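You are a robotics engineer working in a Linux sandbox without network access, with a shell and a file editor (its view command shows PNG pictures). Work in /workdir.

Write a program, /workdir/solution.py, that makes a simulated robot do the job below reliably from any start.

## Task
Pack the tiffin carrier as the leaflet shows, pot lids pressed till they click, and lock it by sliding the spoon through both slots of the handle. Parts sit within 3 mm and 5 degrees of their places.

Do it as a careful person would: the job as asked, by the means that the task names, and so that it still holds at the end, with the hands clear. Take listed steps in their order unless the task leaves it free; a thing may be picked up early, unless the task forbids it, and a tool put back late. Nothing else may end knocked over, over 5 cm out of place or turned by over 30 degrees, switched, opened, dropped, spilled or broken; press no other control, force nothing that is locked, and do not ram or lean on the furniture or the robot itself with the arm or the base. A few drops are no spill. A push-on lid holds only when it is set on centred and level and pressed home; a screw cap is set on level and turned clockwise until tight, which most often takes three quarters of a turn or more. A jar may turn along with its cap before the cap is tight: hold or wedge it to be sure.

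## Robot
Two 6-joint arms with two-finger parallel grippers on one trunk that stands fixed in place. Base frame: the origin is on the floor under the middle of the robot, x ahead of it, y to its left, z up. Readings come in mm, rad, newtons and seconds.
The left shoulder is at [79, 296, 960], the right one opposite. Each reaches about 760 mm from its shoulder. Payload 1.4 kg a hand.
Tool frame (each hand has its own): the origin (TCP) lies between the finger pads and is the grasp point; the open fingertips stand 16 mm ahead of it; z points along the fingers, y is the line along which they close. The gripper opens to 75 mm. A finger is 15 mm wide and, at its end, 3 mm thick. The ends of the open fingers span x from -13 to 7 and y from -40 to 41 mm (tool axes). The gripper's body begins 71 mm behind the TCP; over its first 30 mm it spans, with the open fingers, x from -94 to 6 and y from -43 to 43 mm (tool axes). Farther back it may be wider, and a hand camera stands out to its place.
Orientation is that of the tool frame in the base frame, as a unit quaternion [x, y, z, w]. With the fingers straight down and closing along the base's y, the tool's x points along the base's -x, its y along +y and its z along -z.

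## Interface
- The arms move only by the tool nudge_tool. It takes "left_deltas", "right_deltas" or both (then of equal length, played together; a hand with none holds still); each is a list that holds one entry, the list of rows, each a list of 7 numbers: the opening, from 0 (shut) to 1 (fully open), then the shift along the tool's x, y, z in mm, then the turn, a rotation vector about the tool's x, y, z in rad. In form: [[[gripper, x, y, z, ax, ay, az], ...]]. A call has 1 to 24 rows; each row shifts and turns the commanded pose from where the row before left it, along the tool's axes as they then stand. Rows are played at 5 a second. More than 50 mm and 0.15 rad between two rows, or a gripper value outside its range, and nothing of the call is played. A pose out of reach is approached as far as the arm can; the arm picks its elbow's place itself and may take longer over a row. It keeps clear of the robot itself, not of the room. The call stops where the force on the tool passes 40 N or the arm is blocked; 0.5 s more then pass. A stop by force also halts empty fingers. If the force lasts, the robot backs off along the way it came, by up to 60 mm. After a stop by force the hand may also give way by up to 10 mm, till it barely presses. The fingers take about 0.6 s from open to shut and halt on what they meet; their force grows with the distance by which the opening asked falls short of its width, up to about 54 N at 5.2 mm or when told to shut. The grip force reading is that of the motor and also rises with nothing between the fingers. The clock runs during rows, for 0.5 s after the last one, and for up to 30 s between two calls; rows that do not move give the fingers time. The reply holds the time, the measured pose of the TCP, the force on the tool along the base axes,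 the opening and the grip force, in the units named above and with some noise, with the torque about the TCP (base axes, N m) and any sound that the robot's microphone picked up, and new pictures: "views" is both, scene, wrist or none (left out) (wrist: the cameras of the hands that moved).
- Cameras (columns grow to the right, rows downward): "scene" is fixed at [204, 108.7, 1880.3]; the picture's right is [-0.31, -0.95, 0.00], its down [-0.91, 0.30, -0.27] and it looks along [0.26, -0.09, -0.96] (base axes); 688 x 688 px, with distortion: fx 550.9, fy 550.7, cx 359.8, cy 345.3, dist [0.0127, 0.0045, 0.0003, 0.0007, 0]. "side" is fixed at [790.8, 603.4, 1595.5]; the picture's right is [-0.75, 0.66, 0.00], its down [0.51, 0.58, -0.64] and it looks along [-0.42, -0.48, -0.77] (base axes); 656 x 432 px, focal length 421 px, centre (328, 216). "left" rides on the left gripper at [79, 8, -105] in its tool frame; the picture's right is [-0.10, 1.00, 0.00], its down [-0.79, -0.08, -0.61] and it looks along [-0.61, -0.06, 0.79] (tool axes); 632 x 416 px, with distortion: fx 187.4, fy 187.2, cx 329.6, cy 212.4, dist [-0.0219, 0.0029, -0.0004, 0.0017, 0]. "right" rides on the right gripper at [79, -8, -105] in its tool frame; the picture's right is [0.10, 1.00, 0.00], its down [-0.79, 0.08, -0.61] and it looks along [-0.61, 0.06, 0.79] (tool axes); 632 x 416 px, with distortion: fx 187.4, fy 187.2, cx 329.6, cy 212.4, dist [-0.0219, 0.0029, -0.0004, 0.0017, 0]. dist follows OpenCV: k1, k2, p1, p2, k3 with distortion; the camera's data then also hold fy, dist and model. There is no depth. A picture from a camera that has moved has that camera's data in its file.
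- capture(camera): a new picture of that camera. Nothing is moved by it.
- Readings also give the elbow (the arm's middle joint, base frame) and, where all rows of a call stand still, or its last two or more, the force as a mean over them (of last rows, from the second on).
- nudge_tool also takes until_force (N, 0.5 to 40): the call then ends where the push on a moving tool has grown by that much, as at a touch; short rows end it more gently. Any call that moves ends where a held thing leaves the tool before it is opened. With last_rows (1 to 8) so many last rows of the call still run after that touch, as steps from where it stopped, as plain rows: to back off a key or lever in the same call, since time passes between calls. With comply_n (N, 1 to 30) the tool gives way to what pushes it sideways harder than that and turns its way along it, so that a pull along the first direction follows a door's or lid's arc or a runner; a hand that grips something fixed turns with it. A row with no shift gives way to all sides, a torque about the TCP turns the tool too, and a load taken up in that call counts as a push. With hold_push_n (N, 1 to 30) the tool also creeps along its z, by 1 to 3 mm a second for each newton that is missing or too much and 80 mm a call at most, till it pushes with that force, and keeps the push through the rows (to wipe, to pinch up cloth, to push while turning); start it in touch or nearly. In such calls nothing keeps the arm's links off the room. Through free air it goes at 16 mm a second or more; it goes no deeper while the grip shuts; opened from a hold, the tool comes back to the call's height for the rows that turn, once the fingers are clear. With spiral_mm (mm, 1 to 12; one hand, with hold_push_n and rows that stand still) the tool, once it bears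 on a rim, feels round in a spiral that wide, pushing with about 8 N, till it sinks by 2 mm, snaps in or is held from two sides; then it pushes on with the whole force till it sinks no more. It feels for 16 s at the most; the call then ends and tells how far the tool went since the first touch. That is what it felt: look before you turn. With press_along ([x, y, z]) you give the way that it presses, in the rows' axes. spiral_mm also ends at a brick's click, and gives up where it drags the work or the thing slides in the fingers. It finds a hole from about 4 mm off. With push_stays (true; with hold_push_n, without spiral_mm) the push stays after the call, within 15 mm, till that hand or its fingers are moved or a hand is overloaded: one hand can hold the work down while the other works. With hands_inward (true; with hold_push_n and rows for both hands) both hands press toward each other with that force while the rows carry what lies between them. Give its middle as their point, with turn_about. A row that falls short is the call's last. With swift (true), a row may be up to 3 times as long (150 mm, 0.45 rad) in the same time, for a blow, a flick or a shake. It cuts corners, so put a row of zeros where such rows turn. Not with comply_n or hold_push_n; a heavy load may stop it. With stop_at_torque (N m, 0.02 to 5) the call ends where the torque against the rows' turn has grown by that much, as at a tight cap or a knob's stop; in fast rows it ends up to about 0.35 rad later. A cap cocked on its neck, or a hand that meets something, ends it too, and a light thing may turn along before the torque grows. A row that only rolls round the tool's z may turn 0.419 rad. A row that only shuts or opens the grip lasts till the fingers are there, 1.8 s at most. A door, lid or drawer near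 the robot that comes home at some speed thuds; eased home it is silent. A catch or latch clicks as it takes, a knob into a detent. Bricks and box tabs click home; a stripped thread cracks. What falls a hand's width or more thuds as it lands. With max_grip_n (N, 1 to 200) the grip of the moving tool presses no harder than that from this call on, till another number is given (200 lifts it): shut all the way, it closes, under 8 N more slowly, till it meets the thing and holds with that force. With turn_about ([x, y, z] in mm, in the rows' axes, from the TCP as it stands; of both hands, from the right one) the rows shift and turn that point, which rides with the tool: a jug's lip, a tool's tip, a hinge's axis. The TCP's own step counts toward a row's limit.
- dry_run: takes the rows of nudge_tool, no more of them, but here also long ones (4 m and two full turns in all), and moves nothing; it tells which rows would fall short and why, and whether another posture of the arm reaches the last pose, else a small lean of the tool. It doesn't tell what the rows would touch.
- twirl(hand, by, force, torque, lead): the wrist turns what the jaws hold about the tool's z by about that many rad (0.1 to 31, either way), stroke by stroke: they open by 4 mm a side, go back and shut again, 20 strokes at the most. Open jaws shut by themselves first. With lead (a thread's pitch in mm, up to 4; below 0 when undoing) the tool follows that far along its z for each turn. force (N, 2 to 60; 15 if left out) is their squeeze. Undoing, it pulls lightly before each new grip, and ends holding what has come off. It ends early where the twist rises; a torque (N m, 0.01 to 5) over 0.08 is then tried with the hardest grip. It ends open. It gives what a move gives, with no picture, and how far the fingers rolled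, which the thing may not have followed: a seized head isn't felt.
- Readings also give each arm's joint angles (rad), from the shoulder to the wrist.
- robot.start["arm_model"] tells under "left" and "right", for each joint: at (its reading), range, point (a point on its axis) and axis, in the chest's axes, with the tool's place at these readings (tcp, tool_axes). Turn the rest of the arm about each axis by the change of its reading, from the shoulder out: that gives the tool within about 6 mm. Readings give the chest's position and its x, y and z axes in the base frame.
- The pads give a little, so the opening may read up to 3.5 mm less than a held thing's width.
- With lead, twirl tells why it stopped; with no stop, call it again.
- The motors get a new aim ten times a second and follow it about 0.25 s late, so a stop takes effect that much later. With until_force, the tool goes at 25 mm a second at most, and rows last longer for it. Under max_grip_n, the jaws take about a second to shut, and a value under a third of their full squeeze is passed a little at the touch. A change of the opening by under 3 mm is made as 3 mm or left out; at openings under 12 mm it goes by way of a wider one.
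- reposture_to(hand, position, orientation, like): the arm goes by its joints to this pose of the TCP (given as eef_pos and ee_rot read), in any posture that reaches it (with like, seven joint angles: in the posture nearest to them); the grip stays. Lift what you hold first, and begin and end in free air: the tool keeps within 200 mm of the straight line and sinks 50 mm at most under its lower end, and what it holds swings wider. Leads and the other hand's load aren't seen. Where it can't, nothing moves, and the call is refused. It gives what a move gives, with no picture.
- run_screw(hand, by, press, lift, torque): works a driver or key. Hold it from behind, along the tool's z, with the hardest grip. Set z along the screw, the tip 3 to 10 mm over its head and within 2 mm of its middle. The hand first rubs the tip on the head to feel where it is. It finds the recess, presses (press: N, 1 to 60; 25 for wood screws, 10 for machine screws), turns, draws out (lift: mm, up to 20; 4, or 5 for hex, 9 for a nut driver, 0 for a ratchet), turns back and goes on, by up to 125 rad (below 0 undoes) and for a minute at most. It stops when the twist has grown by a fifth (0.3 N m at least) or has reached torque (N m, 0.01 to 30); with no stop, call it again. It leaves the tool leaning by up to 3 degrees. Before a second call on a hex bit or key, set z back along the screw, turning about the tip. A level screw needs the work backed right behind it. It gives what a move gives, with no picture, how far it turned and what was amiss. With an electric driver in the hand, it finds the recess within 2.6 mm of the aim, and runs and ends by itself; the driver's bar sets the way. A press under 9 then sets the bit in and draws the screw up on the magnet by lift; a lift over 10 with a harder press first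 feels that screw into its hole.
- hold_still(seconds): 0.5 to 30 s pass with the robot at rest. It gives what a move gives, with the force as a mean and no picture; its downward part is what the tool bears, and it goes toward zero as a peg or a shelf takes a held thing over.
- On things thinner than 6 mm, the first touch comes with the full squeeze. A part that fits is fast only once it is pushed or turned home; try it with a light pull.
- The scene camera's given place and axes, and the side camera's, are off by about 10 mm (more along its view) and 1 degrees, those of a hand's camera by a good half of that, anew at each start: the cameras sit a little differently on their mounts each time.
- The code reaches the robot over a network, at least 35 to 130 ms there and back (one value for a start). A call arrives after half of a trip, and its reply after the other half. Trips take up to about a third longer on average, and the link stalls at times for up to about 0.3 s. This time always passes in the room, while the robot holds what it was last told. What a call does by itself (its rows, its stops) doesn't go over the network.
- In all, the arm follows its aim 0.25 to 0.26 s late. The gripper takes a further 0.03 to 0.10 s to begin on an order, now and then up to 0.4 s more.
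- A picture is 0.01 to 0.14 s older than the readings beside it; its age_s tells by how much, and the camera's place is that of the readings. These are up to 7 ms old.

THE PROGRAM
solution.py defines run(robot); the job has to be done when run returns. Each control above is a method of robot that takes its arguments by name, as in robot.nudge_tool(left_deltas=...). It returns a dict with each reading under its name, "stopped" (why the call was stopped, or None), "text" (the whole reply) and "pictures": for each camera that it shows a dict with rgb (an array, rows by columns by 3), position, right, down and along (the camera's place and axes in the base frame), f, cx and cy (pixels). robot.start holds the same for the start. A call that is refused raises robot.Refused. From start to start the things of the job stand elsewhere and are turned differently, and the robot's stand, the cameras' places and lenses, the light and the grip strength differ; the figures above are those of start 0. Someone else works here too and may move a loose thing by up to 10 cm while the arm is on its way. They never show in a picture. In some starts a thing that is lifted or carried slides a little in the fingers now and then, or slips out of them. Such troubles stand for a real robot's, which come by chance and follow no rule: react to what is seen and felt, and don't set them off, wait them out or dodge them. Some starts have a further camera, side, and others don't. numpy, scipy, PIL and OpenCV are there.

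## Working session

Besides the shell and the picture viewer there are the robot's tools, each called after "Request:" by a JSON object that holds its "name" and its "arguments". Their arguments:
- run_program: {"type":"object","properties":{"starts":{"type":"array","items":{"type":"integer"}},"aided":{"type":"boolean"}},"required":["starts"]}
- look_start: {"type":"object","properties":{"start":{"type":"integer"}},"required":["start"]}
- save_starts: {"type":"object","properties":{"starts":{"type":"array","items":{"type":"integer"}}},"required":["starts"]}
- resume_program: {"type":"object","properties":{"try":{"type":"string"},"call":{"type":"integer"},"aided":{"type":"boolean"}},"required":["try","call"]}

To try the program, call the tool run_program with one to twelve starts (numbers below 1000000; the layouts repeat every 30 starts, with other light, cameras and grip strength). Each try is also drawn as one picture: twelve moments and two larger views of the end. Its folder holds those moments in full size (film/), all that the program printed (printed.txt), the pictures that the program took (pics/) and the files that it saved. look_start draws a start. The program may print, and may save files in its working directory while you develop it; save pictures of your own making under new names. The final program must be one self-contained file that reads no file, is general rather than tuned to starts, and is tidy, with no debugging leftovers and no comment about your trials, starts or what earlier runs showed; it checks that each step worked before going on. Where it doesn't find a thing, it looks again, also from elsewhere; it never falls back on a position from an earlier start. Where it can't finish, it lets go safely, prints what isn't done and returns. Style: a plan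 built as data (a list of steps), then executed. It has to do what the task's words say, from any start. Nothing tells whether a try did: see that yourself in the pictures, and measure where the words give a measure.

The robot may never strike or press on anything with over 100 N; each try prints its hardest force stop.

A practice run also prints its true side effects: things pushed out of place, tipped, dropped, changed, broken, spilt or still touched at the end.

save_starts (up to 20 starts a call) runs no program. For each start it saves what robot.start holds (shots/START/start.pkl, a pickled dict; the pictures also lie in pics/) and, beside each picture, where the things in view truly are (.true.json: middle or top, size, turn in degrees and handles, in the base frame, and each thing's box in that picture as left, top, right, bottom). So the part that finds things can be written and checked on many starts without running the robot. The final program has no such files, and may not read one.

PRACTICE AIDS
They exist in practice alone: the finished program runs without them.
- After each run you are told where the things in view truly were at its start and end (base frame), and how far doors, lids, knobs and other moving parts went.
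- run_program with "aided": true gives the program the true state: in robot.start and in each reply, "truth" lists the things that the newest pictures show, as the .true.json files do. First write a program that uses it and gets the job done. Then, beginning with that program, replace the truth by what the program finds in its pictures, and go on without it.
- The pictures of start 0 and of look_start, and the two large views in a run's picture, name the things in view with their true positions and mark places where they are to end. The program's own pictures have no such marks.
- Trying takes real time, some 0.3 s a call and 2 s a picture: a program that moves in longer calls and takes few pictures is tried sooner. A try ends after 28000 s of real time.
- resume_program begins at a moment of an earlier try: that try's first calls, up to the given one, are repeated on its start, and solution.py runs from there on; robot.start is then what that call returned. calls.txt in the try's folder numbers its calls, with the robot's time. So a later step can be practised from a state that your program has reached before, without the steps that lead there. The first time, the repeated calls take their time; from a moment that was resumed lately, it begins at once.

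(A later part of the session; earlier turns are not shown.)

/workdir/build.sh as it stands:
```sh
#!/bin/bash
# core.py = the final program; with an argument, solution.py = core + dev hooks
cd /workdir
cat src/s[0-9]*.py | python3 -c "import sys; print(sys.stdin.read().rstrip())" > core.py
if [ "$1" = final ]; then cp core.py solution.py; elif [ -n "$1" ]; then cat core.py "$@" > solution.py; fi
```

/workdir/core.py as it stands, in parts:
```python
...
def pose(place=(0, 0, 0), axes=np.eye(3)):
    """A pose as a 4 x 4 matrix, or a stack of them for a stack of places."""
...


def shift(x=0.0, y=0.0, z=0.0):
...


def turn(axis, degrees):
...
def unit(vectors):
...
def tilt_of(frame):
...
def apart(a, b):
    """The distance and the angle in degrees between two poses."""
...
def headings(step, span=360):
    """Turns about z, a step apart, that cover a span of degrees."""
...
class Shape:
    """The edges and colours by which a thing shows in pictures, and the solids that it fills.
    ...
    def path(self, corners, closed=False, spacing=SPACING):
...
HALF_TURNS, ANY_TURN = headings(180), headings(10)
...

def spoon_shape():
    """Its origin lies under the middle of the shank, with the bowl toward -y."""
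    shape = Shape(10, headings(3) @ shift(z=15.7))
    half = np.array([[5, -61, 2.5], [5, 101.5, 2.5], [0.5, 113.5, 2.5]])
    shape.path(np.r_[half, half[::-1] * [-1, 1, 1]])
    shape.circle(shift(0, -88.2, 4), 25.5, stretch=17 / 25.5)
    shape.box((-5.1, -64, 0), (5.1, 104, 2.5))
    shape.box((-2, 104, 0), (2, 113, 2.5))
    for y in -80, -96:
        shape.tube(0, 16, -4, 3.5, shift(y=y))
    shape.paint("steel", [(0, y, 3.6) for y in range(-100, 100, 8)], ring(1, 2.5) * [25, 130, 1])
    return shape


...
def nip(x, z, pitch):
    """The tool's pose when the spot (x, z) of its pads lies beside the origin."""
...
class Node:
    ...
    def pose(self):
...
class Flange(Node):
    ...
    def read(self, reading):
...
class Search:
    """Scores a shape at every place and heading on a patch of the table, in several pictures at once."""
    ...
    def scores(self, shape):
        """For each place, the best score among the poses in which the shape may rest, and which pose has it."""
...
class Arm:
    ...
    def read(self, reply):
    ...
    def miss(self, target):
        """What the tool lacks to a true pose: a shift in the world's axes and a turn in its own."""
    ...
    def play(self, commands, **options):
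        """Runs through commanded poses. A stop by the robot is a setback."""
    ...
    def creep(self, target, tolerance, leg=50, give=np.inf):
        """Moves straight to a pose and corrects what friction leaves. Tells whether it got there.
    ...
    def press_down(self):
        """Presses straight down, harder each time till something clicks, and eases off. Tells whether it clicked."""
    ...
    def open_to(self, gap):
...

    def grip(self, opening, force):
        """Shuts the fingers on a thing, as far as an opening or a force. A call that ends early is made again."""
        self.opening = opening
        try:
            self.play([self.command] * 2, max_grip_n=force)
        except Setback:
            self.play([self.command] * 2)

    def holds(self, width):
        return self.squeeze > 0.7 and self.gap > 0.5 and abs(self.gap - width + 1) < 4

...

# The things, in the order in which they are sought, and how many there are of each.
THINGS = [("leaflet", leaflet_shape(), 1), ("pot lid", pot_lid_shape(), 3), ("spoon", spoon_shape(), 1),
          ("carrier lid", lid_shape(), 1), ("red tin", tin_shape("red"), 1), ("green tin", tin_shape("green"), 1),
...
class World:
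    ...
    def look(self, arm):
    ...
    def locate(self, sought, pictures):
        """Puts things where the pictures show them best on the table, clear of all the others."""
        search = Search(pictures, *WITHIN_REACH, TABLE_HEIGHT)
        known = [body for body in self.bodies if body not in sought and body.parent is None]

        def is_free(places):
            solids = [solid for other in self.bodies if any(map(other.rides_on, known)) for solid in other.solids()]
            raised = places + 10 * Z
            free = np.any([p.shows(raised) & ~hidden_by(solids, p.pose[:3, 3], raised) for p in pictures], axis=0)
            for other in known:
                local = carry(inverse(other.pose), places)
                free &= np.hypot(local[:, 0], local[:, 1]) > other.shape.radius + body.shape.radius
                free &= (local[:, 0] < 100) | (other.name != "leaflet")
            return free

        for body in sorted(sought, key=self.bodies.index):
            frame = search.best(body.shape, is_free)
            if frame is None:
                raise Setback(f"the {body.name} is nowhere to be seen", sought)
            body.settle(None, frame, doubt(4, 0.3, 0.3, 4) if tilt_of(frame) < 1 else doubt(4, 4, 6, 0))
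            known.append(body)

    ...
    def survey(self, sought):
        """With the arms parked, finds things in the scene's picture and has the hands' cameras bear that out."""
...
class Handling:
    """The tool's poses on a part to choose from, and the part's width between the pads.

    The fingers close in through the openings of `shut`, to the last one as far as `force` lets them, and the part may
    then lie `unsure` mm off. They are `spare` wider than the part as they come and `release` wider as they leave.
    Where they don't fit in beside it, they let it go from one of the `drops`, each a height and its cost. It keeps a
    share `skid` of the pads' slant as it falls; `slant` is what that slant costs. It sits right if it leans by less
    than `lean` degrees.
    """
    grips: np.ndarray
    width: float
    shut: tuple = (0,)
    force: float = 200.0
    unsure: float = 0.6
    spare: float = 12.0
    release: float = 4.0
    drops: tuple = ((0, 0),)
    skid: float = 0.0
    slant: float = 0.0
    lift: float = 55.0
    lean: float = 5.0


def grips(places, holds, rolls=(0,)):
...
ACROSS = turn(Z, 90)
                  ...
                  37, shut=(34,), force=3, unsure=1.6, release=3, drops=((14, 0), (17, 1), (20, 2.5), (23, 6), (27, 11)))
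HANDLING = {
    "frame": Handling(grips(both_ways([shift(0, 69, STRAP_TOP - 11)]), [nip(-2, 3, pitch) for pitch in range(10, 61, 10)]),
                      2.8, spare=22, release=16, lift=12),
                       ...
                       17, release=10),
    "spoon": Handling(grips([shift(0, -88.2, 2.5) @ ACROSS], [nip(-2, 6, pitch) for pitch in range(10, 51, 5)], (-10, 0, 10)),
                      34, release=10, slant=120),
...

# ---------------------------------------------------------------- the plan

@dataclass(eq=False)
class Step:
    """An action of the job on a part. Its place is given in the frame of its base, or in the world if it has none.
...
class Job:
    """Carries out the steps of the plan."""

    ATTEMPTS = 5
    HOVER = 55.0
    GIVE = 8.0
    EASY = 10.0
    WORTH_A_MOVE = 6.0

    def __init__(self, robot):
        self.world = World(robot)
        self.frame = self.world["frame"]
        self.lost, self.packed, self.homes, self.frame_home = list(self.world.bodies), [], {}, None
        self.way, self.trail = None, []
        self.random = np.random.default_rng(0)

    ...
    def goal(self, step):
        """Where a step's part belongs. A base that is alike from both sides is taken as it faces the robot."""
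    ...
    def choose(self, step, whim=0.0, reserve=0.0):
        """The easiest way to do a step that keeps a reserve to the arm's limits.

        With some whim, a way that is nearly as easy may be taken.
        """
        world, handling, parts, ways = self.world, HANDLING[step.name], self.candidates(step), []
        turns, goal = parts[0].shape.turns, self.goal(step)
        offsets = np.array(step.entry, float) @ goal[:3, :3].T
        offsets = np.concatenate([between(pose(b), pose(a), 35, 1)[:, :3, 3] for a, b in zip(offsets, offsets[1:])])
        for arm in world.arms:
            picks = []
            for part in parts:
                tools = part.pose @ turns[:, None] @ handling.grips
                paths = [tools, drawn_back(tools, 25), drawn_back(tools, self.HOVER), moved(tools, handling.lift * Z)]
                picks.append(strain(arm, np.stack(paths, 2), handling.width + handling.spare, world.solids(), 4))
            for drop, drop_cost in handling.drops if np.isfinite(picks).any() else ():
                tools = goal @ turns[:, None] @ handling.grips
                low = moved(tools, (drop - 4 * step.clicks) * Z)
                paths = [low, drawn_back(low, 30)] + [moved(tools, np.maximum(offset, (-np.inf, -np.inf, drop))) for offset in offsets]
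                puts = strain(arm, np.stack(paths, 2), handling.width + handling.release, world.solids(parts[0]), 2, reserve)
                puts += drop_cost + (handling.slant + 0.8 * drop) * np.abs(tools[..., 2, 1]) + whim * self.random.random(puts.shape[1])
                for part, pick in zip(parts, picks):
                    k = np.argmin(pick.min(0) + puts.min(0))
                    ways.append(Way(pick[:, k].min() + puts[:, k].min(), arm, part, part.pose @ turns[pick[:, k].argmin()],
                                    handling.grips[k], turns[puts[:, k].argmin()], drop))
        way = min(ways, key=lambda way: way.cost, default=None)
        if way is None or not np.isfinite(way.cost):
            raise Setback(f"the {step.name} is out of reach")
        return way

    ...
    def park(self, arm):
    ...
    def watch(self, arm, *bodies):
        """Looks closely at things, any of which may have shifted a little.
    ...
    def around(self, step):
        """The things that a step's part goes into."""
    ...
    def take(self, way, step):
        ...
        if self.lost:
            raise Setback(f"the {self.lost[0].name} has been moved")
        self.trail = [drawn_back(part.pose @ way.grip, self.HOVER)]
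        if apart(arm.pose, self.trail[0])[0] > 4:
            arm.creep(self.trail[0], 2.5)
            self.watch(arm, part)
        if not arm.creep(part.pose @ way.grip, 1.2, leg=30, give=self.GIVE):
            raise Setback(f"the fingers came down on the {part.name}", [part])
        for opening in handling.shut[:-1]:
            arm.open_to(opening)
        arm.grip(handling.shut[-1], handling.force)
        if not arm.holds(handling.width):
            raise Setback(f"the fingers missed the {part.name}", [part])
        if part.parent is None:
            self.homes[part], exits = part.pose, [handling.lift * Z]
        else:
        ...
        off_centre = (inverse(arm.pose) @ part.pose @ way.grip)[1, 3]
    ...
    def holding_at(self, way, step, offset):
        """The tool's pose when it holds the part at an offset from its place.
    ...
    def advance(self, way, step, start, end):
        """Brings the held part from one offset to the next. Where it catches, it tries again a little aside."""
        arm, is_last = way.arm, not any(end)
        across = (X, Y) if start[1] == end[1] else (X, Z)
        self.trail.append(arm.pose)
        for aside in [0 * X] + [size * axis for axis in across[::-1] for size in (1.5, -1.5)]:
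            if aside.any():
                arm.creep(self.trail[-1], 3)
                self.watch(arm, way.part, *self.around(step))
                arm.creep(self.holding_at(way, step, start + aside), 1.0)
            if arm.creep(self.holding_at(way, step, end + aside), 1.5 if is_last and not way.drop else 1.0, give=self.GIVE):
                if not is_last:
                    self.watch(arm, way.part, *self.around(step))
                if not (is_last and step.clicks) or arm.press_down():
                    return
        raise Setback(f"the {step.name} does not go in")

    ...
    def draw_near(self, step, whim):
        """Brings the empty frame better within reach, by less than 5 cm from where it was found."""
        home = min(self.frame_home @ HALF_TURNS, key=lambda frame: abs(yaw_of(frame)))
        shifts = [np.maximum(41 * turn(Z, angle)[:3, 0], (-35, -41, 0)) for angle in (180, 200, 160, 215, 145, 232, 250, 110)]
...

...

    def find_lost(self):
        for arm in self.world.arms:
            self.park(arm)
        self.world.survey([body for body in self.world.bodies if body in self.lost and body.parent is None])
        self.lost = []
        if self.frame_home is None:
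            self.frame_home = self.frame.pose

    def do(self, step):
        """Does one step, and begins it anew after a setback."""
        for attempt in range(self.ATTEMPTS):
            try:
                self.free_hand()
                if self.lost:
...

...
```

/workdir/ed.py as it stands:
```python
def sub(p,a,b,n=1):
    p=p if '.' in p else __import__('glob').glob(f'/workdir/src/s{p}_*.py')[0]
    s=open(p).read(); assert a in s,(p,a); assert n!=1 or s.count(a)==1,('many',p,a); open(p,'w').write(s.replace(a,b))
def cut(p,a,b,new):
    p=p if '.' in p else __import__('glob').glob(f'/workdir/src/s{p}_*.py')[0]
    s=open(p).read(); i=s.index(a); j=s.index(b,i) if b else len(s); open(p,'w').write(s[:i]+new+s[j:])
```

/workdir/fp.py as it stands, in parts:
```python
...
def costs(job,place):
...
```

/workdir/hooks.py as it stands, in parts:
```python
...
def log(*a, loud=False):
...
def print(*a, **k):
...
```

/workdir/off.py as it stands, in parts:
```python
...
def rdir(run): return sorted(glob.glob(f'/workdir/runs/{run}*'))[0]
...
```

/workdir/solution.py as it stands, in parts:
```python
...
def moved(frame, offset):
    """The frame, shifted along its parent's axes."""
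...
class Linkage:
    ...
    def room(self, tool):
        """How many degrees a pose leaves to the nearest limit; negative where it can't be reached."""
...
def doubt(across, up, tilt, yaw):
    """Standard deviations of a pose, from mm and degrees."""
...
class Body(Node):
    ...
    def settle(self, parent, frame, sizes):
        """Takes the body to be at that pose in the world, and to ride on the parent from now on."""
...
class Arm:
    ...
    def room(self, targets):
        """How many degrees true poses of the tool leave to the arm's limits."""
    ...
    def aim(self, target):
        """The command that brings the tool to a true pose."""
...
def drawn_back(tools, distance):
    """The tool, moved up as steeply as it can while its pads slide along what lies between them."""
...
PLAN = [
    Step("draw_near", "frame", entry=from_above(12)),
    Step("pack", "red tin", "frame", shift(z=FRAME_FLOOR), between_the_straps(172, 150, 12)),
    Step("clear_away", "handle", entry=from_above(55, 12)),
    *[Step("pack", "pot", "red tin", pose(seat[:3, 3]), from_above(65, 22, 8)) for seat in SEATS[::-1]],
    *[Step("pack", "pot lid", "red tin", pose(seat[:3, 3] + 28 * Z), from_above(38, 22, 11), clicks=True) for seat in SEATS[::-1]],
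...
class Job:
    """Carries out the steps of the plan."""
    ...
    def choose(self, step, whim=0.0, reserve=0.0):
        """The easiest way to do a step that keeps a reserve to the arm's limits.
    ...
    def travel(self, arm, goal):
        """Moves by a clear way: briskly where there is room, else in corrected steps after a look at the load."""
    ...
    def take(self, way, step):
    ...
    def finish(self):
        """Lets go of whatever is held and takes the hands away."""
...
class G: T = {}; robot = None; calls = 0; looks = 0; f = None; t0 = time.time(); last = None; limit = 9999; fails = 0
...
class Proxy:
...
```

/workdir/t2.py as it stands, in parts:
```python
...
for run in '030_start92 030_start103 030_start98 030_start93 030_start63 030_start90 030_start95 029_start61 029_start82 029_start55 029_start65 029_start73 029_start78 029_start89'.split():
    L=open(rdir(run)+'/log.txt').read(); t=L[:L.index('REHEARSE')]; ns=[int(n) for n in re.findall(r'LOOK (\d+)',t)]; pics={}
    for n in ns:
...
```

```bash
cd /workdir; export OMP_NUM_THREADS=1; cat > /tmp/e.py <<'E'
import sys; sys.path.insert(0,'/workdir')
from ed import *
cut('7','    def grip(self, opening, force):','    def holds(','''    def grip(self, openings, force):
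        """Shuts the fingers through some openings, to the last as far as a force lets them. Tells whether that ran through."""
        for opening in openings[:-1]:
            self.open_to(opening)
        self.opening = openings[-1]
        try:
            self.play([self.command] * 2, max_grip_n=force)
        except Setback:
            return False
        return True

''')
sub('9','''        for opening in handling.shut[:-1]:
            arm.open_to(opening)
        arm.grip(handling.shut[-1], handling.force)
        if not arm.holds(handling.width):
''','''        if not any(arm.grip(handling.shut, handling.force) and arm.holds(handling.width) for _ in range(4)):
''')
sub('2','''    """Its origin lies under the middle of the shank, with the bowl toward -y."""
    shape = Shape(10, headings(3) @ shift(z=15.7))''','''    """Its origin lies under the middle of the shank, with the bowl toward -y. It lies on its stand or on the table."""
    shape = Shape(10, np.r_[headings(3) @ shift(z=15.7), headings(3) @ shift(z=2) @ turn(X, -1.2)])''')
sub('7','if tilt_of(frame) < 1 else','if tilt_of(frame) < 3 else')
E
python3 /tmp/e.py; ./build.sh; cat > t4.py <<'E'
from rt import *
import re,time
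runs=[(r,None) for r in '034_start120 034_start121 034_start122 034_start123 034_start133 034_start142 034_start145 030_start92 030_start103 030_start98 030_start93 030_start63 030_start90 030_start95 029_start61 029_start82 029_start55 029_start65 029_start73 029_start78 029_start89'.split()]
for run,ns in [('034_start120',[178,179]),('034_start120',[197,198])]+runs:
    L=open(rdir(run)+'/log.txt').read(); t=L[:L.index('REHEARSE')]; ns=ns or [int(n) for n in re.findall(r'LOOK (\d+)',t)]; pics={}
    for n in ns:
        _,a,p,_=look(run,n); pics[0 if a is None else n]=p
    w,_,_,_=look(run,ns[-1]); b=w['spoon']; out=''; t0=time.time(); P=list(pics.values())
    for ps in P[:1],P[:3],P:
        S=Search(ps,b.pose[:2,3]-45,b.pose[:2,3]+45,759); rests=b.shape.rests; sc=[]
        for half in rests[:120],rests[120:]:
            b.shape.rests=half; s,k=S.scores(b.shape); sc.append(s.max())
        b.shape.rests=rests; out+=f' | {len(ps)}: {sc[0]:.3f} {sc[1]:.3f} {"TABLE" if sc[1]>sc[0] else ""}'
    print(run,out,'%.0fs'%(time.time()-t0))
E
time python3 t4.py
```

```text
034_start120  | 1: 0.452 0.433  | 2: 0.577 0.596 TABLE | 2: 0.577 0.596 TABLE 2s
034_start120  | 1: 0.450 0.440  | 2: 0.528 0.541 TABLE | 2: 0.528 0.541 TABLE 2s
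034_start120  | 1: 0.029 0.026  | 3: 0.584 0.513  | 4: 0.584 0.513  2s
034_start121  | 1: 0.024 0.023  | 3: 0.581 0.484  | 4: 0.581 0.484  2s
034_start122  | 1: 0.042 0.042  | 3: 0.652 0.584  | 4: 0.652 0.584  2s
034_start123  | 1: 0.020 0.020  | 3: 0.544 0.446  | 4: 0.544 0.446  2s
034_start133  | 1: 0.033 0.033 TABLE | 3: 0.470 0.420  | 4: 0.470 0.420  2s
034_start142  | 1: 0.038 0.038 TABLE | 3: 0.544 0.450  | 3: 0.544 0.450  2s
034_start145  | 1: 0.028 0.030 TABLE | 3: 0.579 0.502  | 4: 0.649 0.598  2s
030_start92  | 1: 0.053 0.050  | 3: 0.480 0.495 TABLE | 4: 0.614 0.491  2s
030_start103  | 1: 0.018 0.018  | 3: 0.520 0.474  | 6: 0.532 0.479  2s
030_start98  | 1: 0.025 0.025  | 3: 0.619 0.530  | 4: 0.619 0.530  2s
030_start93  | 1: 0.011 0.011  | 3: 0.573 0.495  | 6: 0.648 0.566  2s
030_start63  | 1: 0.035 0.034  | 3: 0.618 0.525  | 6: 0.662 0.462  2s
030_start90  | 1: 0.035 0.035  | 3: 0.619 0.556  | 7: 0.768 0.591  3s
030_start95  | 1: 0.039 0.038  | 3: 0.617 0.541  | 6: 0.666 0.487  2s
029_start61  | 1: 0.039 0.038  | 3: 0.606 0.503  | 7: 0.791 0.611  3s
029_start82  | 1: 0.032 0.032  | 3: 0.602 0.562  | 4: 0.602 0.562  2s
029_start55  | 1: 0.482 0.477  | 2: 0.630 0.526  | 2: 0.630 0.526  2s
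029_start65  | 1: 0.027 0.027 TABLE | 3: 0.621 0.527  | 4: 0.621 0.527  2s
029_start73  | 1: 0.064 0.062  | 3: 0.583 0.486  | 4: 0.583 0.486  2s
029_start78  | 1: 0.448 0.436  | 2: 0.633 0.387  | 2: 0.633 0.387  2s
029_start89  | 1: 0.441 0.401  | 2: 0.584 0.478  | 2: 0.584 0.478  2s
real	0m56.164s
user	0m54.761s
sys	0m0.532s
```

```bash
cd /workdir; export OMP_NUM_THREADS=1; cat > /tmp/e.py <<'E'
import sys; sys.path.insert(0,'/workdir')
from ed import *
sub('2','''def spoon_shape():
    """Its origin lies under the middle of the shank, with the bowl toward -y. It lies on its stand or on the table."""
    shape = Shape(10, np.r_[headings(3) @ shift(z=15.7), headings(3) @ shift(z=2) @ turn(X, -1.2)])''','''def spoon_shape(rest):
    """Its origin lies under the middle of the shank, with the bowl toward -y."""
    shape = Shape(10, headings(3) @ rest)''')
sub('7','''# The things, in the order''','''SPOON_ON_STAND, SPOON_ON_TABLE = spoon_shape(shift(z=15.7)), spoon_shape(shift(z=2) @ turn(X, -1.2))

# The things, in the order''')
sub('7','("spoon", spoon_shape(), 1)','("spoon", SPOON_ON_STAND, 1)')
sub('9','''        self.lost, self.packed, self.homes, self.frame_home = list(self.world.bodies), [], {}, None''','''        self.lost, self.packed, self.homes, self.first_places = list(self.world.bodies), [], {}, {}''')
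sub('9','min(self.frame_home @ HALF_TURNS','min(self.first_places[self.frame] @ HALF_TURNS')
cut('9','    def find_lost(self):','    def do(self','''    def find_lost(self):
        """Looks for the lost things. A spoon that has left its stand is sought anew, lower down."""
        world, spoon = self.world, self.world["spoon"]
        for arm in world.arms:
            self.park(arm)
        world.survey([body for body in world.bodies if body in self.lost and body.parent is None])
        self.first_places = self.first_places or {body: body.pose for body in world.bodies}
        if spoon in self.lost and spoon.shape is SPOON_ON_STAND and apart(spoon.pose, self.first_places[spoon])[0] > 12:
            spoon.own_shape = SPOON_ON_TABLE
            world.survey([spoon])
        self.lost = []

''')
sub('9','''    share `skid` of the pads' slant as it falls; `slant` is what that slant costs. It sits right if it leans by less
    than `lean` degrees.
''','''    share `skid` of the pads' slant as it falls; `slant` is what that slant costs, and `costs` are the grips' own. It
    sits right if it leans by less than `lean` degrees.
''')
sub('9','''    slant: float = 0.0
''','''    slant: float = 0.0
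    costs: tuple = (0,)
''')
sub('9','''HANDLING = {
''','''BOWL = [shift(0, -88.2, 2.5) @ ACROSS]
SPOON_GRIPS = [grips(BOWL, [nip(x, z, pitch) for pitch in range(10, 51, 5)], (-10, 0, 10)) for x, z in ((-2, 6), (2, 12.5))]
HANDLING = {
''')
cut('9','''    "spoon": Handling(''','''}


# ---------------------------------------------------------------- the plan''','''    "spoon": Handling(np.concatenate(SPOON_GRIPS), 34, release=10, slant=120, costs=np.repeat((0, 5), len(SPOON_GRIPS[0]))),
''')
sub('9','''                puts += drop_cost + (handling.slant + 0.8 * drop) * np.abs(tools[..., 2, 1]) + whim * self.random.random(puts.shape[1])
''','''                puts += (handling.slant + 0.8 * drop) * np.abs(tools[..., 2, 1]) + drop_cost
                puts += handling.costs + whim * self.random.random(puts.shape[1])
''')
sub('9','''            if arm.creep(self.holding_at(way, step, end + aside), 1.5 if is_last and not way.drop else 1.0, give=self.GIVE):
                if not is_last:
                    self.watch(arm, way.part, *self.around(step))
                if not (is_last and step.clicks) or arm.press_down():
                    return
''','''            if not arm.creep(self.holding_at(way, step, end + aside), 1.5 if is_last and not way.drop else 1.0, give=self.GIVE):
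                continue
            if not is_last:
                self.watch(arm, way.part, *self.around(step))
                if arm.miss(self.holding_at(way, step, end))[:3] @ forward < self.LEFT_BEHIND:
                    return
            elif not step.clicks or arm.press_down():
                return
''')
sub('9','''        """Brings the held part from one offset to the next. Where it catches, it tries again a little aside."""
        arm, is_last = way.arm, not any(end)
''','''        """Brings the held part from one offset to the next.

        Where it catches, and stops the hand or pushes its base along, it tries again a little aside.
        """
        arm, is_last = way.arm, not any(end)
        forward = self.goal(step)[:3, :3] @ unit(np.subtract(end, start))
''')
sub('9','''    GIVE = 8.0
''','''    GIVE = 8.0
    LEFT_BEHIND = 7.0
''')
E
python3 /tmp/e.py; ./build.sh; grep -n "^def unit" -A3 src/s1*.py; grep -n "frame_home" *.py src/*.py | grep -v "^core\|^solution"
cat > t5.py <<'E'
# how far bases/parts jumped in looks during entries: would LEFT_BEHIND trigger?
import re,glob,numpy as np
for f in sorted(glob.glob('runs/029*/log.txt')+glob.glob('runs/03[04]*/log.txt')):
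    name=''; out=[]
    for l in open(f):
        m=re.match(r'STEP (\d+) (.*) call',l)
        if m: name=m.group(2); st=m.group(1)
        if l.startswith('  LOOK') and '| frame' in l and name!='frame':
            for q in l.split(' | ')[1:]:
                d=np.array([float(x) for x in q[q.index('d[')+2:q.rindex(']')].split()])
                if q.startswith(('frame',name)) and np.linalg.norm(d[:3])>5: out.append(f"{st}:L{l.split()[1]}:{q.split(' ')[0]}{d[:3].round(0)}")
    if out: print(f.split('/')[1],' '.join(out)[:500])
E
python3 t5.py
```

```text
63:def unit(vectors):
64-    vectors = np.asarray(vectors, float)
65-    return vectors / np.maximum(np.linalg.norm(vectors, axis=-1, keepdims=True), 1e-12)
66-
fp.py:12:    if ':' in a: job=state(*(a.split(':')[0],int(a.split(':')[1]))); home=job.frame_home
sc3.py:25:    job,w=load(st); job.frame_home=job.frame.pose; job.homes={}; print('START',st,v(job.frame.pose[:2,3],0))
029_start60 11:L84:frame[ 3. 12.  0.] 11:L86:frame[14. 14. -0.] 11:L87:frame[ 9. -3.  0.] 11:L88:frame[ 32. 107.   0.] 11:L100:frame[47. 65. -0.] 11:L104:frame[47.  6.  0.] 11:L108:frame[-6. -5.  0.] 12:L119:frame[ 4. 22.  0.] 12:L120:frame[4. 2. 0.] 12:L121:frame[66. 54.  0.]
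029_start61 3:L48:frame[-6.  2.  0.] 4:L53:frame[ 5. -2.  0.]
029_start68 14:L96:frame[18.  3.  0.] 14:L98:frame[-23.  -6.   0.] 14:L105:frame[21. -1. -0.] 14:L107:frame[-52. -36.   0.] 19:L154:roll[-7. -0.  0.]
029_start73 4:L34:frame[-4. -4. -0.]
029_start78 4:L33:frame[-1. -5.  0.]
029_start82 22:L152:spoon[-0. -0.  5.] 22:L153:spoon[0. 0. 5.] 22:L170:spoon[  0. -10.  -0.] 22:L174:spoon[0. 1. 6.]
030_start103 13:L107:frame[-5.  3. -0.]
030_start93 22:L228:spoon[ 2. -1.  7.]
030_start98 22:L180:frame[-6.  0.  0.]
034_start120 22:L190:frame[-3. 14.  0.] 22:L193:frame[-3. 52.  1.] 22:L194:frame[1. 8. 0.] 22:L197:frame[-6. -1.  0.] 22:L198:frame[-12. -46.   0.] 22:L199:frame[ 42. 119.   0.]
034_start133 16:L112:yellow[ 1.  1. -7.]
034_start142 22:L181:frame[-8.  0.  0.]
```

```bash
cd /workdir; export OMP_NUM_THREADS=1; sed -i 's/job.frame_home=job.frame.pose/job.first_places={job.frame:job.frame.pose}/' sc3.py; cat > extra.py <<'E'

def run(robot):
    G.robot = robot; G.f = open('log.txt', 'w'); rng = np.random.default_rng(int(abs(robot.start['left_eef_pos'][0]) * 10))
    job = Job(Proxy()); job.find_lost(); w = job.world; arm = w.arms[1]; H = HANDLING['roll']
    rolls = sorted([b for b in w.bodies if b.name == 'roll'], key=lambda b: b.pose[0, 3])
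    for part, (pitch, rl) in zip(rolls, [(45, -10), (35, 0), (40, -5)]):
        g = shift(0, 0, 10.3) @ ACROSS @ turn(X, rl) @ nip(2.5, 13, pitch)
        way = min(part.shape.turns, key=lambda t: -arm.room((part.pose @ t @ g)[None])[0])
        part.settle(None, part.pose @ way, doubt(2, .3, .3, 2))
        job.travel(arm, drawn_back(part.pose @ g, 55)); arm.open_to(32); job.watch(arm, part)
        arm.creep(drawn_back(part.pose @ g, 55), 2.5); job.watch(arm, part)
        arm.creep(part.pose @ g, 1.2, leg=30, give=8); txt = f'R{pitch}/{rl}:'; home = part.pose.copy(); n = 0
        for k in range(13):
            ok = False
            for _ in range(4):
                r = arm.grip(H.shut, H.force); n += 1; txt += f" {arm.gap}/{arm.squeeze:.1f}{'' if r else 'S'}"
                if r and arm.holds(H.width): ok = True; break
            txt += ';'
            if not ok: txt += ' BROKEN'; break
            arm.opening = 32.0
            target = home @ shift((-1) ** k * rng.uniform(0.3, 1.3), 0, rng.uniform(-.7, .7)) @ turn(Z, rng.uniform(-2, 2)) @ g
            c = arm.aim(target); arm.play([arm.command, arm.command, arm.command, moved(c, (-1) ** k * 1.5 * home[:3, 0])], max_grip_n=200)
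        log(txt); log('R', pitch, rl, 'grips', n, 'S', txt.count('S'), 'BROKEN' * ('BROKEN' in txt), loud=True)
        arm.open_to(32); arm.creep(drawn_back(arm.pose, 55), 6)
    log('STEP 21 handle call', G.calls); job.do(PLAN[21]); step = PLAN[22]
    job.way = way = job.choose(step)
    for a in w.arms:
        if a is not way.arm: job.park(a)
    job.take(way, step); way.arm.creep(moved(way.arm.pose, np.array([30.0, -50, 0])), 6); way.arm.open_to(46)
    log('STEP 22 spoon call', G.calls); log('spoon ok', job.do(step), loud=True); job.finish()
E
X=1 python3 mk.py "0-22"; python3 -c "import ast;ast.parse(open('solution.py').read())"
```

```text
(no output)
```

Request:
{"name": "run_program", "arguments": {"starts": [123,92,93,37,35,120], "aided": true}}

```text
start 123: the program crashed; ended at 212 s after 169 calls; force stops 0; side effects: tc roll0 broken; tc roll2 broken; picture: runs/035_start123/film.png
truly, at the start (base frame, mm): red tin middle [470.0, 395.0, 787.0], turned -90.0 degrees; chutney pot middle [420.0, -115.0, 776.0], turned 0.0 degrees; chutney pot middle [420.0, -185.0, 776.0], turned -90.0 degrees; chutney pot middle [420.0, -255.0, 776.0], turned -90.0 degrees; pitha roll middle [393.0, -340.0, 769.0], turned -90.0 degrees; cross divider middle [600.0, -140.0, 777.0], turned 0.0 degrees; orange laddoo middle [570.0, -267.0, 777.0], turned 0.0 degrees; white coconut laddoo middle [570.0, -337.0, 777.0], turned 0.0 degrees; green tin middle [630.0, 397.0, 787.0], turned -90.0 degrees; orange laddoo middle [640.0, -267.0, 777.0], turned 0.0 degrees; pitha roll middle [445.0, -340.0, 769.0], turned -90.0 degrees; pitha roll middle [497.0, -340.0, 769.0], turned -90.0 degrees; white coconut laddoo middle [640.0, -337.0, 777.0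], turned 0.0 degrees; carrier lid middle [593.0, 262.0, 791.0], turned -11.0 degrees; carrier handle middle [460.0, 50.0, 798.0], turned -90.0 degrees; locking spoon middle [375.0, 28.0, 775.0], turned -90.0 degrees
truly, at the end (base frame, mm): red tin middle [470.0, 395.0, 787.0], turned -90.0 degrees; chutney pot middle [420.0, -115.0, 776.0], turned 0.0 degrees; chutney pot middle [425.0, -184.0, 776.0], turned -91.0 degrees; chutney pot middle [420.0, -255.0, 776.0], turned -90.0 degrees; pitha roll middle [396.0, -343.0, 769.0], turned -92.0 degrees; cross divider middle [600.0, -140.0, 777.0], turned 0.0 degrees; orange laddoo middle [570.0, -267.0, 777.0], turned 0.0 degrees; white coconut laddoo middle [570.0, -337.0, 777.0], turned 0.0 degrees; green tin middle [630.0, 397.0, 787.0], turned -90.0 degrees; orange laddoo middle [640.0, -267.0, 777.0], turned 0.0 degrees; pitha roll middle [448.0, -341.0, 769.0], turned -89.0 degrees; pitha roll middle [493.0, -339.0, 769.0], turned -91.0 degrees; white coconut laddoo middle [640.0, -337.0, 777.0], turned 0.0 degrees; carrier lid middle [593.0, 262.0, 791.0], turned -11.0 degrees; carrier handle middle [586.0, 50.0, 968.0], turned -90.0 degrees; locking spoon middle [375.0, 28.0, 775.0], turned -90.0 degrees
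R 45 -10 grips 9 S 2 BROKEN
R 35 0 grips 14 S 0 
R 40 -5 grips 12 S 1 BROKEN
Traceback (most recent call last):
  File "solution.py", line 2177, in run
    job.way = way = job.choose(step)
                    ~~~~~~~~~~^^^^^^
  File "solution.py", line 2056, in g
    try: r = f(*a, **k)
             ~^^^^^^^^^
  File "solution.py", line 1681, in choose
    raise Setback(f"the {step.name} is out of reach")
core.Setback: the spoon is out of reach

start 92: the program ran to its end; ended at 284 s after 186 calls; force stops 4, the hardest at 50 N; side effects: tc roll0 broken; tc roll2 broken; picture: runs/035_start92/film.png
truly, at the start (base frame, mm): red tin middle [370.0, 295.0, 787.0], turned -90.0 degrees; chutney pot middle [320.0, -215.0, 776.0], turned 0.0 degrees; chutney pot middle [320.0, -285.0, 776.0], turned -90.0 degrees; chutney pot middle [320.0, -355.0, 776.0], turned -90.0 degrees; pitha roll middle [293.0, -440.0, 769.0], turned -90.0 degrees; cross divider middle [500.0, -240.0, 777.0], turned 0.0 degrees; orange laddoo middle [470.0, -367.0, 777.0], turned 0.0 degrees; white coconut laddoo middle [470.0, -437.0, 777.0], turned 0.0 degrees; green tin middle [530.0, 295.0, 787.0], turned -90.0 degrees; orange laddoo middle [540.0, -367.0, 777.0], turned 0.0 degrees; pitha roll middle [345.0, -440.0, 769.0], turned -90.0 degrees; pitha roll middle [397.0, -440.0, 769.0], turned -90.0 degrees; white coconut laddoo middle [540.0, -437.0, 777.0], turned 0.0 degrees; carrier lid middle [514.0, 147.0, 771.0], turned 2.0 degrees; carrier handle middle [360.0, -50.0, 798.0], turned -90.0 degrees; locking spoon middle [275.0, -72.0, 775.0], turned -90.0 degrees
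truly, at the end (base frame, mm): red tin middle [370.0, 295.0, 787.0], turned -90.0 degrees; chutney pot middle [322.0, -215.0, 776.0], turned 0.0 degrees; chutney pot middle [320.0, -285.0, 776.0], turned -90.0 degrees; chutney pot middle [320.0, -355.0, 776.0], turned -90.0 degrees; pitha roll middle [293.0, -441.0, 769.0], turned -90.0 degrees; cross divider middle [500.0, -240.0, 777.0], turned 0.0 degrees; orange laddoo middle [470.0, -367.0, 777.0], turned 0.0 degrees; white coconut laddoo middle [470.0, -437.0, 777.0], turned 0.0 degrees; green tin middle [530.0, 295.0, 787.0], turned -90.0 degrees; orange laddoo middle [540.0, -367.0, 777.0], turned 0.0 degrees; pitha roll middle [346.0, -441.0, 769.0], turned -90.0 degrees; pitha roll middle [399.0, -441.0, 769.0], turned -88.0 degrees; white coconut laddoo middle [540.0, -437.0, 777.0], turned 0.0 degrees; carrier lid middle [514.0, 147.0, 771.0], turned 2.0 degrees; carrier handle middle [486.0, -49.0, 968.0], turned -91.0 degrees; locking spoon middle [294.0, -113.0, 761.0], turned -98.0 degrees
R 45 -10 grips 4 S 1 BROKEN
R 35 0 grips 13 S 0 
R 40 -5 grips 8 S 1 BROKEN
spoon: the right arm was stopped: stopped in row 2 (right hand): the force on the tool passed its limit at 45 N (the readings are from after the stop); the commanded pose is now the measured one
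spoon: the right arm was stopped: stopped in row 2 (right hand): the force on the tool passed its limit at 50 N (the readings are from after the stop); the commanded pose is now the measured one
spoon: the right arm was stopped: stopped in row 2 (right hand): the force on the tool passed its limit at 47 N (the readings are from after the stop); the commanded pose is now the measured one
spoon: the right arm was stopped: stopped in row 2 (right hand): the force on the tool passed its limit at 46 N (the readings are from after the stop); the commanded pose is now the measured one
spoon ok False

start 93: the program crashed; ended at 367 s after 280 calls; force stops 0; side effects: tc roll0 broken; picture: runs/035_start93/film.png
truly, at the start (base frame, mm): red tin middle [470.0, 395.0, 787.0], turned -90.0 degrees; chutney pot middle [420.0, -115.0, 776.0], turned 0.0 degrees; chutney pot middle [420.0, -185.0, 776.0], turned -90.0 degrees; chutney pot middle [420.0, -255.0, 776.0], turned -90.0 degrees; pitha roll middle [393.0, -340.0, 769.0], turned -90.0 degrees; cross divider middle [600.0, -140.0, 777.0], turned 0.0 degrees; orange laddoo middle [570.0, -267.0, 777.0], turned 0.0 degrees; white coconut laddoo middle [570.0, -337.0, 777.0], turned 0.0 degrees; green tin middle [630.0, 397.0, 787.0], turned -90.0 degrees; orange laddoo middle [640.0, -267.0, 777.0], turned 0.0 degrees; pitha roll middle [445.0, -340.0, 769.0], turned -90.0 degrees; pitha roll middle [497.0, -340.0, 769.0], turned -90.0 degrees; white coconut laddoo middle [640.0, -337.0, 777.0], turned 0.0 degrees; carrier lid middle [593.0, 262.0, 791.0], turned -11.0 degrees; carrier handle middle [460.0, 50.0, 798.0], turned -90.0 degrees; locking spoon middle [375.0, 28.0, 775.0],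 turned -90.0 degrees
truly, at the end (base frame, mm): red tin middle [470.0, 395.0, 787.0], turned -90.0 degrees; chutney pot middle [420.0, -115.0, 776.0], turned 0.0 degrees; chutney pot middle [420.0, -185.0, 776.0], turned -90.0 degrees; chutney pot middle [420.0, -255.0, 776.0], turned -90.0 degrees; pitha roll middle [390.0, -341.0, 769.0], turned -89.0 degrees; cross divider middle [600.0, -140.0, 777.0], turned 0.0 degrees; orange laddoo middle [570.0, -267.0, 777.0], turned 0.0 degrees; white coconut laddoo middle [570.0, -337.0, 777.0], turned 0.0 degrees; green tin middle [630.0, 397.0, 787.0], turned -90.0 degrees; orange laddoo middle [640.0, -267.0, 777.0], turned 0.0 degrees; pitha roll middle [448.0, -339.0, 769.0], turned -89.0 degrees; pitha roll middle [498.0, -340.0, 769.0], turned -89.0 degrees; white coconut laddoo middle [640.0, -337.0, 777.0], turned 0.0 degrees; carrier lid middle [593.0, 262.0, 791.0], turned -11.0 degrees; carrier handle middle [581.0, 52.0, 968.0], turned -90.0 degrees; locking spoon middle [375.0, 28.0, 775.0], turned -90.0 degrees
R 45 -10 grips 6 S 2 BROKEN
R 35 0 grips 14 S 1 
R 40 -5 grips 16 S 3 
handle: the handle does not go in
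handle: the handle is 4.4 mm and 1.7 degrees off its place
Traceback (most recent call last):
  File "solution.py", line 2177, in run
    job.way = way = job.choose(step)
                    ~~~~~~~~~~^^^^^^
  File "solution.py", line 2056, in g
    try: r = f(*a, **k)
             ~^^^^^^^^^
  File "solution.py", line 1681, in choose
    raise Setback(f"the {step.name} is out of reach")
core.Setback: the spoon is out of reach

start 37: the program ran to its end; ended at 329 s after 227 calls; force stops 4, the hardest at 40 N; side effects: tc roll0 broken; picture: runs/035_start37/film.png
truly, at the start (base frame, mm): red tin middle [420.0, 395.0, 787.0], turned -90.0 degrees; chutney pot middle [370.0, -115.0, 776.0], turned 0.0 degrees; chutney pot middle [370.0, -185.0, 776.0], turned -90.0 degrees; chutney pot middle [370.0, -255.0, 776.0], turned -90.0 degrees; pitha roll middle [343.0, -340.0, 769.0], turned -90.0 degrees; cross divider middle [550.0, -140.0, 777.0], turned 0.0 degrees; orange laddoo middle [520.0, -267.0, 777.0], turned 0.0 degrees; white coconut laddoo middle [520.0, -337.0, 777.0], turned 0.0 degrees; green tin middle [580.0, 398.0, 787.0], turned -90.0 degrees; orange laddoo middle [590.0, -267.0, 777.0], turned 0.0 degrees; pitha roll middle [395.0, -340.0, 769.0], turned -90.0 degrees; pitha roll middle [447.0, -340.0, 769.0], turned -90.0 degrees; white coconut laddoo middle [590.0, -337.0, 777.0], turned 0.0 degrees; carrier lid middle [551.0, 259.0, 771.0], turned -5.0 degrees; carrier handle middle [410.0, 50.0, 798.0], turned -90.0 degrees; locking spoon middle [325.0, 28.0, 775.0], turned -90.0 degrees
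truly, at the end (base frame, mm): red tin middle [420.0, 395.0, 787.0], turned -90.0 degrees; chutney pot middle [376.0, -115.0, 776.0], turned 0.0 degrees; chutney pot middle [373.0, -185.0, 776.0], turned -91.0 degrees; chutney pot middle [370.0, -255.0, 776.0], turned -90.0 degrees; pitha roll middle [344.0, -341.0, 769.0], turned -91.0 degrees; cross divider middle [550.0, -140.0, 777.0], turned 0.0 degrees; orange laddoo middle [520.0, -267.0, 777.0], turned 0.0 degrees; white coconut laddoo middle [520.0, -337.0, 777.0], turned 0.0 degrees; green tin middle [580.0, 398.0, 787.0], turned -90.0 degrees; orange laddoo middle [590.0, -267.0, 777.0], turned 0.0 degrees; pitha roll middle [398.0, -339.0, 769.0], turned -90.0 degrees; pitha roll middle [449.0, -340.0, 769.0], turned -91.0 degrees; white coconut laddoo middle [590.0, -337.0, 777.0], turned 0.0 degrees; carrier lid middle [551.0, 259.0, 771.0], turned -5.0 degrees; carrier handle middle [533.0, 52.0, 968.0], turned -89.0 degrees; locking spoon middle [344.0, -18.0, 761.0], turned -100.0 degrees
R 45 -10 grips 12 S 5 BROKEN
R 35 0 grips 14 S 1 
R 40 -5 grips 13 S 0 
spoon: the right arm was stopped: stopped in row 3 (right hand): the force on the tool passed its limit at 40 N (the readings are from after the stop); the commanded pose is now the measured one
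spoon: the right arm was stopped: stopped in row 2 (right hand): the force on the tool passed its limit at 40 N (the readings are from after the stop); the commanded pose is now the measured one
spoon: the right arm was stopped: stopped in row 3 (right hand): the force on the tool passed its limit at 40 N (the readings are from after the stop); the commanded pose is now the measured one
spoon: the right arm was stopped: stopped in row 3 (right hand): the force on the tool passed its limit at 40 N (the readings are from after the stop); the commanded pose is now the measured one
spoon ok False

start 35: the program ran to its end; ended at 266 s after 185 calls; force stops 4, the hardest at 40 N; side effects: tc roll0 broken; tc roll2 broken; picture: runs/035_start35/film.png
truly, at the start (base frame, mm): red tin middle [420.0, 295.0, 787.0], turned -90.0 degrees; chutney pot middle [370.0, -215.0, 776.0], turned 0.0 degrees; chutney pot middle [370.0, -285.0, 776.0], turned -90.0 degrees; chutney pot middle [370.0, -355.0, 776.0], turned -90.0 degrees; pitha roll middle [343.0, -440.0, 769.0], turned -90.0 degrees; cross divider middle [550.0, -240.0, 777.0], turned 0.0 degrees; orange laddoo middle [520.0, -367.0, 777.0], turned 0.0 degrees; white coconut laddoo middle [520.0, -437.0, 777.0], turned 0.0 degrees; green tin middle [580.0, 295.0, 787.0], turned -90.0 degrees; orange laddoo middle [590.0, -367.0, 777.0], turned 0.0 degrees; pitha roll middle [395.0, -440.0, 769.0], turned -90.0 degrees; pitha roll middle [447.0, -440.0, 769.0], turned -90.0 degrees; white coconut laddoo middle [590.0, -437.0, 777.0], turned 0.0 degrees; carrier lid middle [556.0, 127.0, 771.0], turned 3.0 degrees; carrier handle middle [410.0, -50.0, 798.0], turned -90.0 degrees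; locking spoon middle [325.0, -72.0, 775.0], turned -90.0 degrees
truly, at the end (base frame, mm): red tin middle [420.0, 295.0, 787.0], turned -90.0 degrees; chutney pot middle [370.0, -215.0, 776.0], turned 0.0 degrees; chutney pot middle [370.0, -285.0, 776.0], turned -90.0 degrees; chutney pot middle [370.0, -355.0, 776.0], turned -90.0 degrees; pitha roll middle [344.0, -440.0, 769.0], turned -89.0 degrees; cross divider middle [550.0, -240.0, 777.0], turned 0.0 degrees; orange laddoo middle [520.0, -367.0, 777.0], turned 0.0 degrees; white coconut laddoo middle [520.0, -437.0, 777.0], turned 0.0 degrees; green tin middle [580.0, 295.0, 787.0], turned -90.0 degrees; orange laddoo middle [590.0, -367.0, 777.0], turned 0.0 degrees; pitha roll middle [396.0, -440.0, 769.0], turned -91.0 degrees; pitha roll middle [443.0, -440.0, 769.0], turned -91.0 degrees; white coconut laddoo middle [590.0, -437.0, 777.0], turned 0.0 degrees; carrier lid middle [556.0, 127.0, 771.0], turned 3.0 degrees; carrier handle middle [535.0, -51.0, 968.0], turned -90.0 degrees; locking spoon middle [337.0, -116.0, 763.0], turned -111.0 degrees
R 45 -10 grips 4 S 1 BROKEN
R 35 0 grips 15 S 1 
R 40 -5 grips 7 S 0 BROKEN
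spoon: the right arm was stopped: stopped in row 3 (right hand): the force on the tool passed its limit at 40 N (the readings are from after the stop); the commanded pose is now the measured one
spoon: the right arm was stopped: stopped in row 3 (right hand): the force on the tool passed its limit at 40 N (the readings are from after the stop); the commanded pose is now the measured one
spoon: the right arm was stopped: stopped in row 3 (right hand): the force on the tool passed its limit at 40 N (the readings are from after the stop); the commanded pose is now the measured one
spoon: the right arm was stopped: stopped in row 3 (right hand): the force on the tool passed its limit at 40 N (the readings are from after the stop); the commanded pose is now the measured one
spoon ok False

start 120: the program ran to its end; ended at 406 s after 257 calls; force stops 3, the hardest at 40 N; side effects: tc roll0 broken; picture: runs/035_start120/film.png
truly, at the start (base frame, mm): red tin middle [420.0, 445.0, 787.0], turned -90.0 degrees; chutney pot middle [370.0, -65.0, 776.0], turned 0.0 degrees; chutney pot middle [370.0, -135.0, 776.0], turned -90.0 degrees; chutney pot middle [370.0, -205.0, 776.0], turned -90.0 degrees; pitha roll middle [343.0, -290.0, 769.0], turned -90.0 degrees; cross divider middle [550.0, -90.0, 777.0], turned 0.0 degrees; orange laddoo middle [520.0, -217.0, 777.0], turned 0.0 degrees; white coconut laddoo middle [520.0, -287.0, 777.0], turned 0.0 degrees; green tin middle [580.0, 445.0, 787.0], turned -90.0 degrees; orange laddoo middle [590.0, -217.0, 777.0], turned 0.0 degrees; pitha roll middle [395.0, -290.0, 769.0], turned -90.0 degrees; pitha roll middle [447.0, -290.0, 769.0], turned -90.0 degrees; white coconut laddoo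 middle [590.0, -287.0, 777.0], turned 0.0 degrees; carrier lid middle [553.0, 308.0, 791.0], turned 0.0 degrees; carrier handle middle [410.0, 100.0, 798.0], turned -90.0 degrees; locking spoon middle [325.0, 78.0, 775.0], turned -90.0 degrees
truly, at the end (base frame, mm): red tin middle [420.0, 445.0, 787.0], turned -90.0 degrees; chutney pot middle [370.0, -65.0, 776.0], turned 0.0 degrees; chutney pot middle [370.0, -135.0, 776.0], turned -90.0 degrees; chutney pot middle [370.0, -205.0, 776.0], turned -90.0 degrees; pitha roll middle [341.0, -290.0, 769.0], turned -90.0 degrees; cross divider middle [550.0, -90.0, 777.0], turned 0.0 degrees; orange laddoo middle [520.0, -217.0, 777.0], turned 0.0 degrees; white coconut laddoo middle [520.0, -287.0, 777.0], turned 0.0 degrees; green tin middle [580.0, 445.0, 787.0], turned -90.0 degrees; orange laddoo middle [590.0, -217.0, 777.0], turned 0.0 degrees; pitha roll middle [392.0, -289.0, 769.0], turned -91.0 degrees; pitha roll middle [445.0, -289.0, 769.0], turned -89.0 degrees; white coconut laddoo middle [590.0, -287.0, 777.0], turned 0.0 degrees; carrier lid middle [553.0, 308.0, 791.0], turned 0.0 degrees; carrier handle middle [530.0, 103.0, 968.0], turned -84.0 degrees; locking spoon middle [335.0, 36.0, 763.0], turned -103.0 degrees
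R 45 -10 grips 6 S 1 BROKEN
R 35 0 grips 17 S 2 
R 40 -5 grips 16 S 3 
spoon: the right arm was stopped: stopped in row 2 (right hand): the force on the tool passed its limit at 40 N (the readings are from after the stop); the commanded pose is now the measured one
spoon: the fingers came down on the spoon
spoon: the right arm was stopped: stopped in row 2 (right hand): the force on the tool passed its limit at 40 N (the readings are from after the stop); the commanded pose is now the measured one
spoon: the right arm was stopped: stopped in row 3 (right hand): the force on the tool passed its limit at 40 N (the readings are from after the stop); the commanded pose is now the measured one
spoon ok False
```

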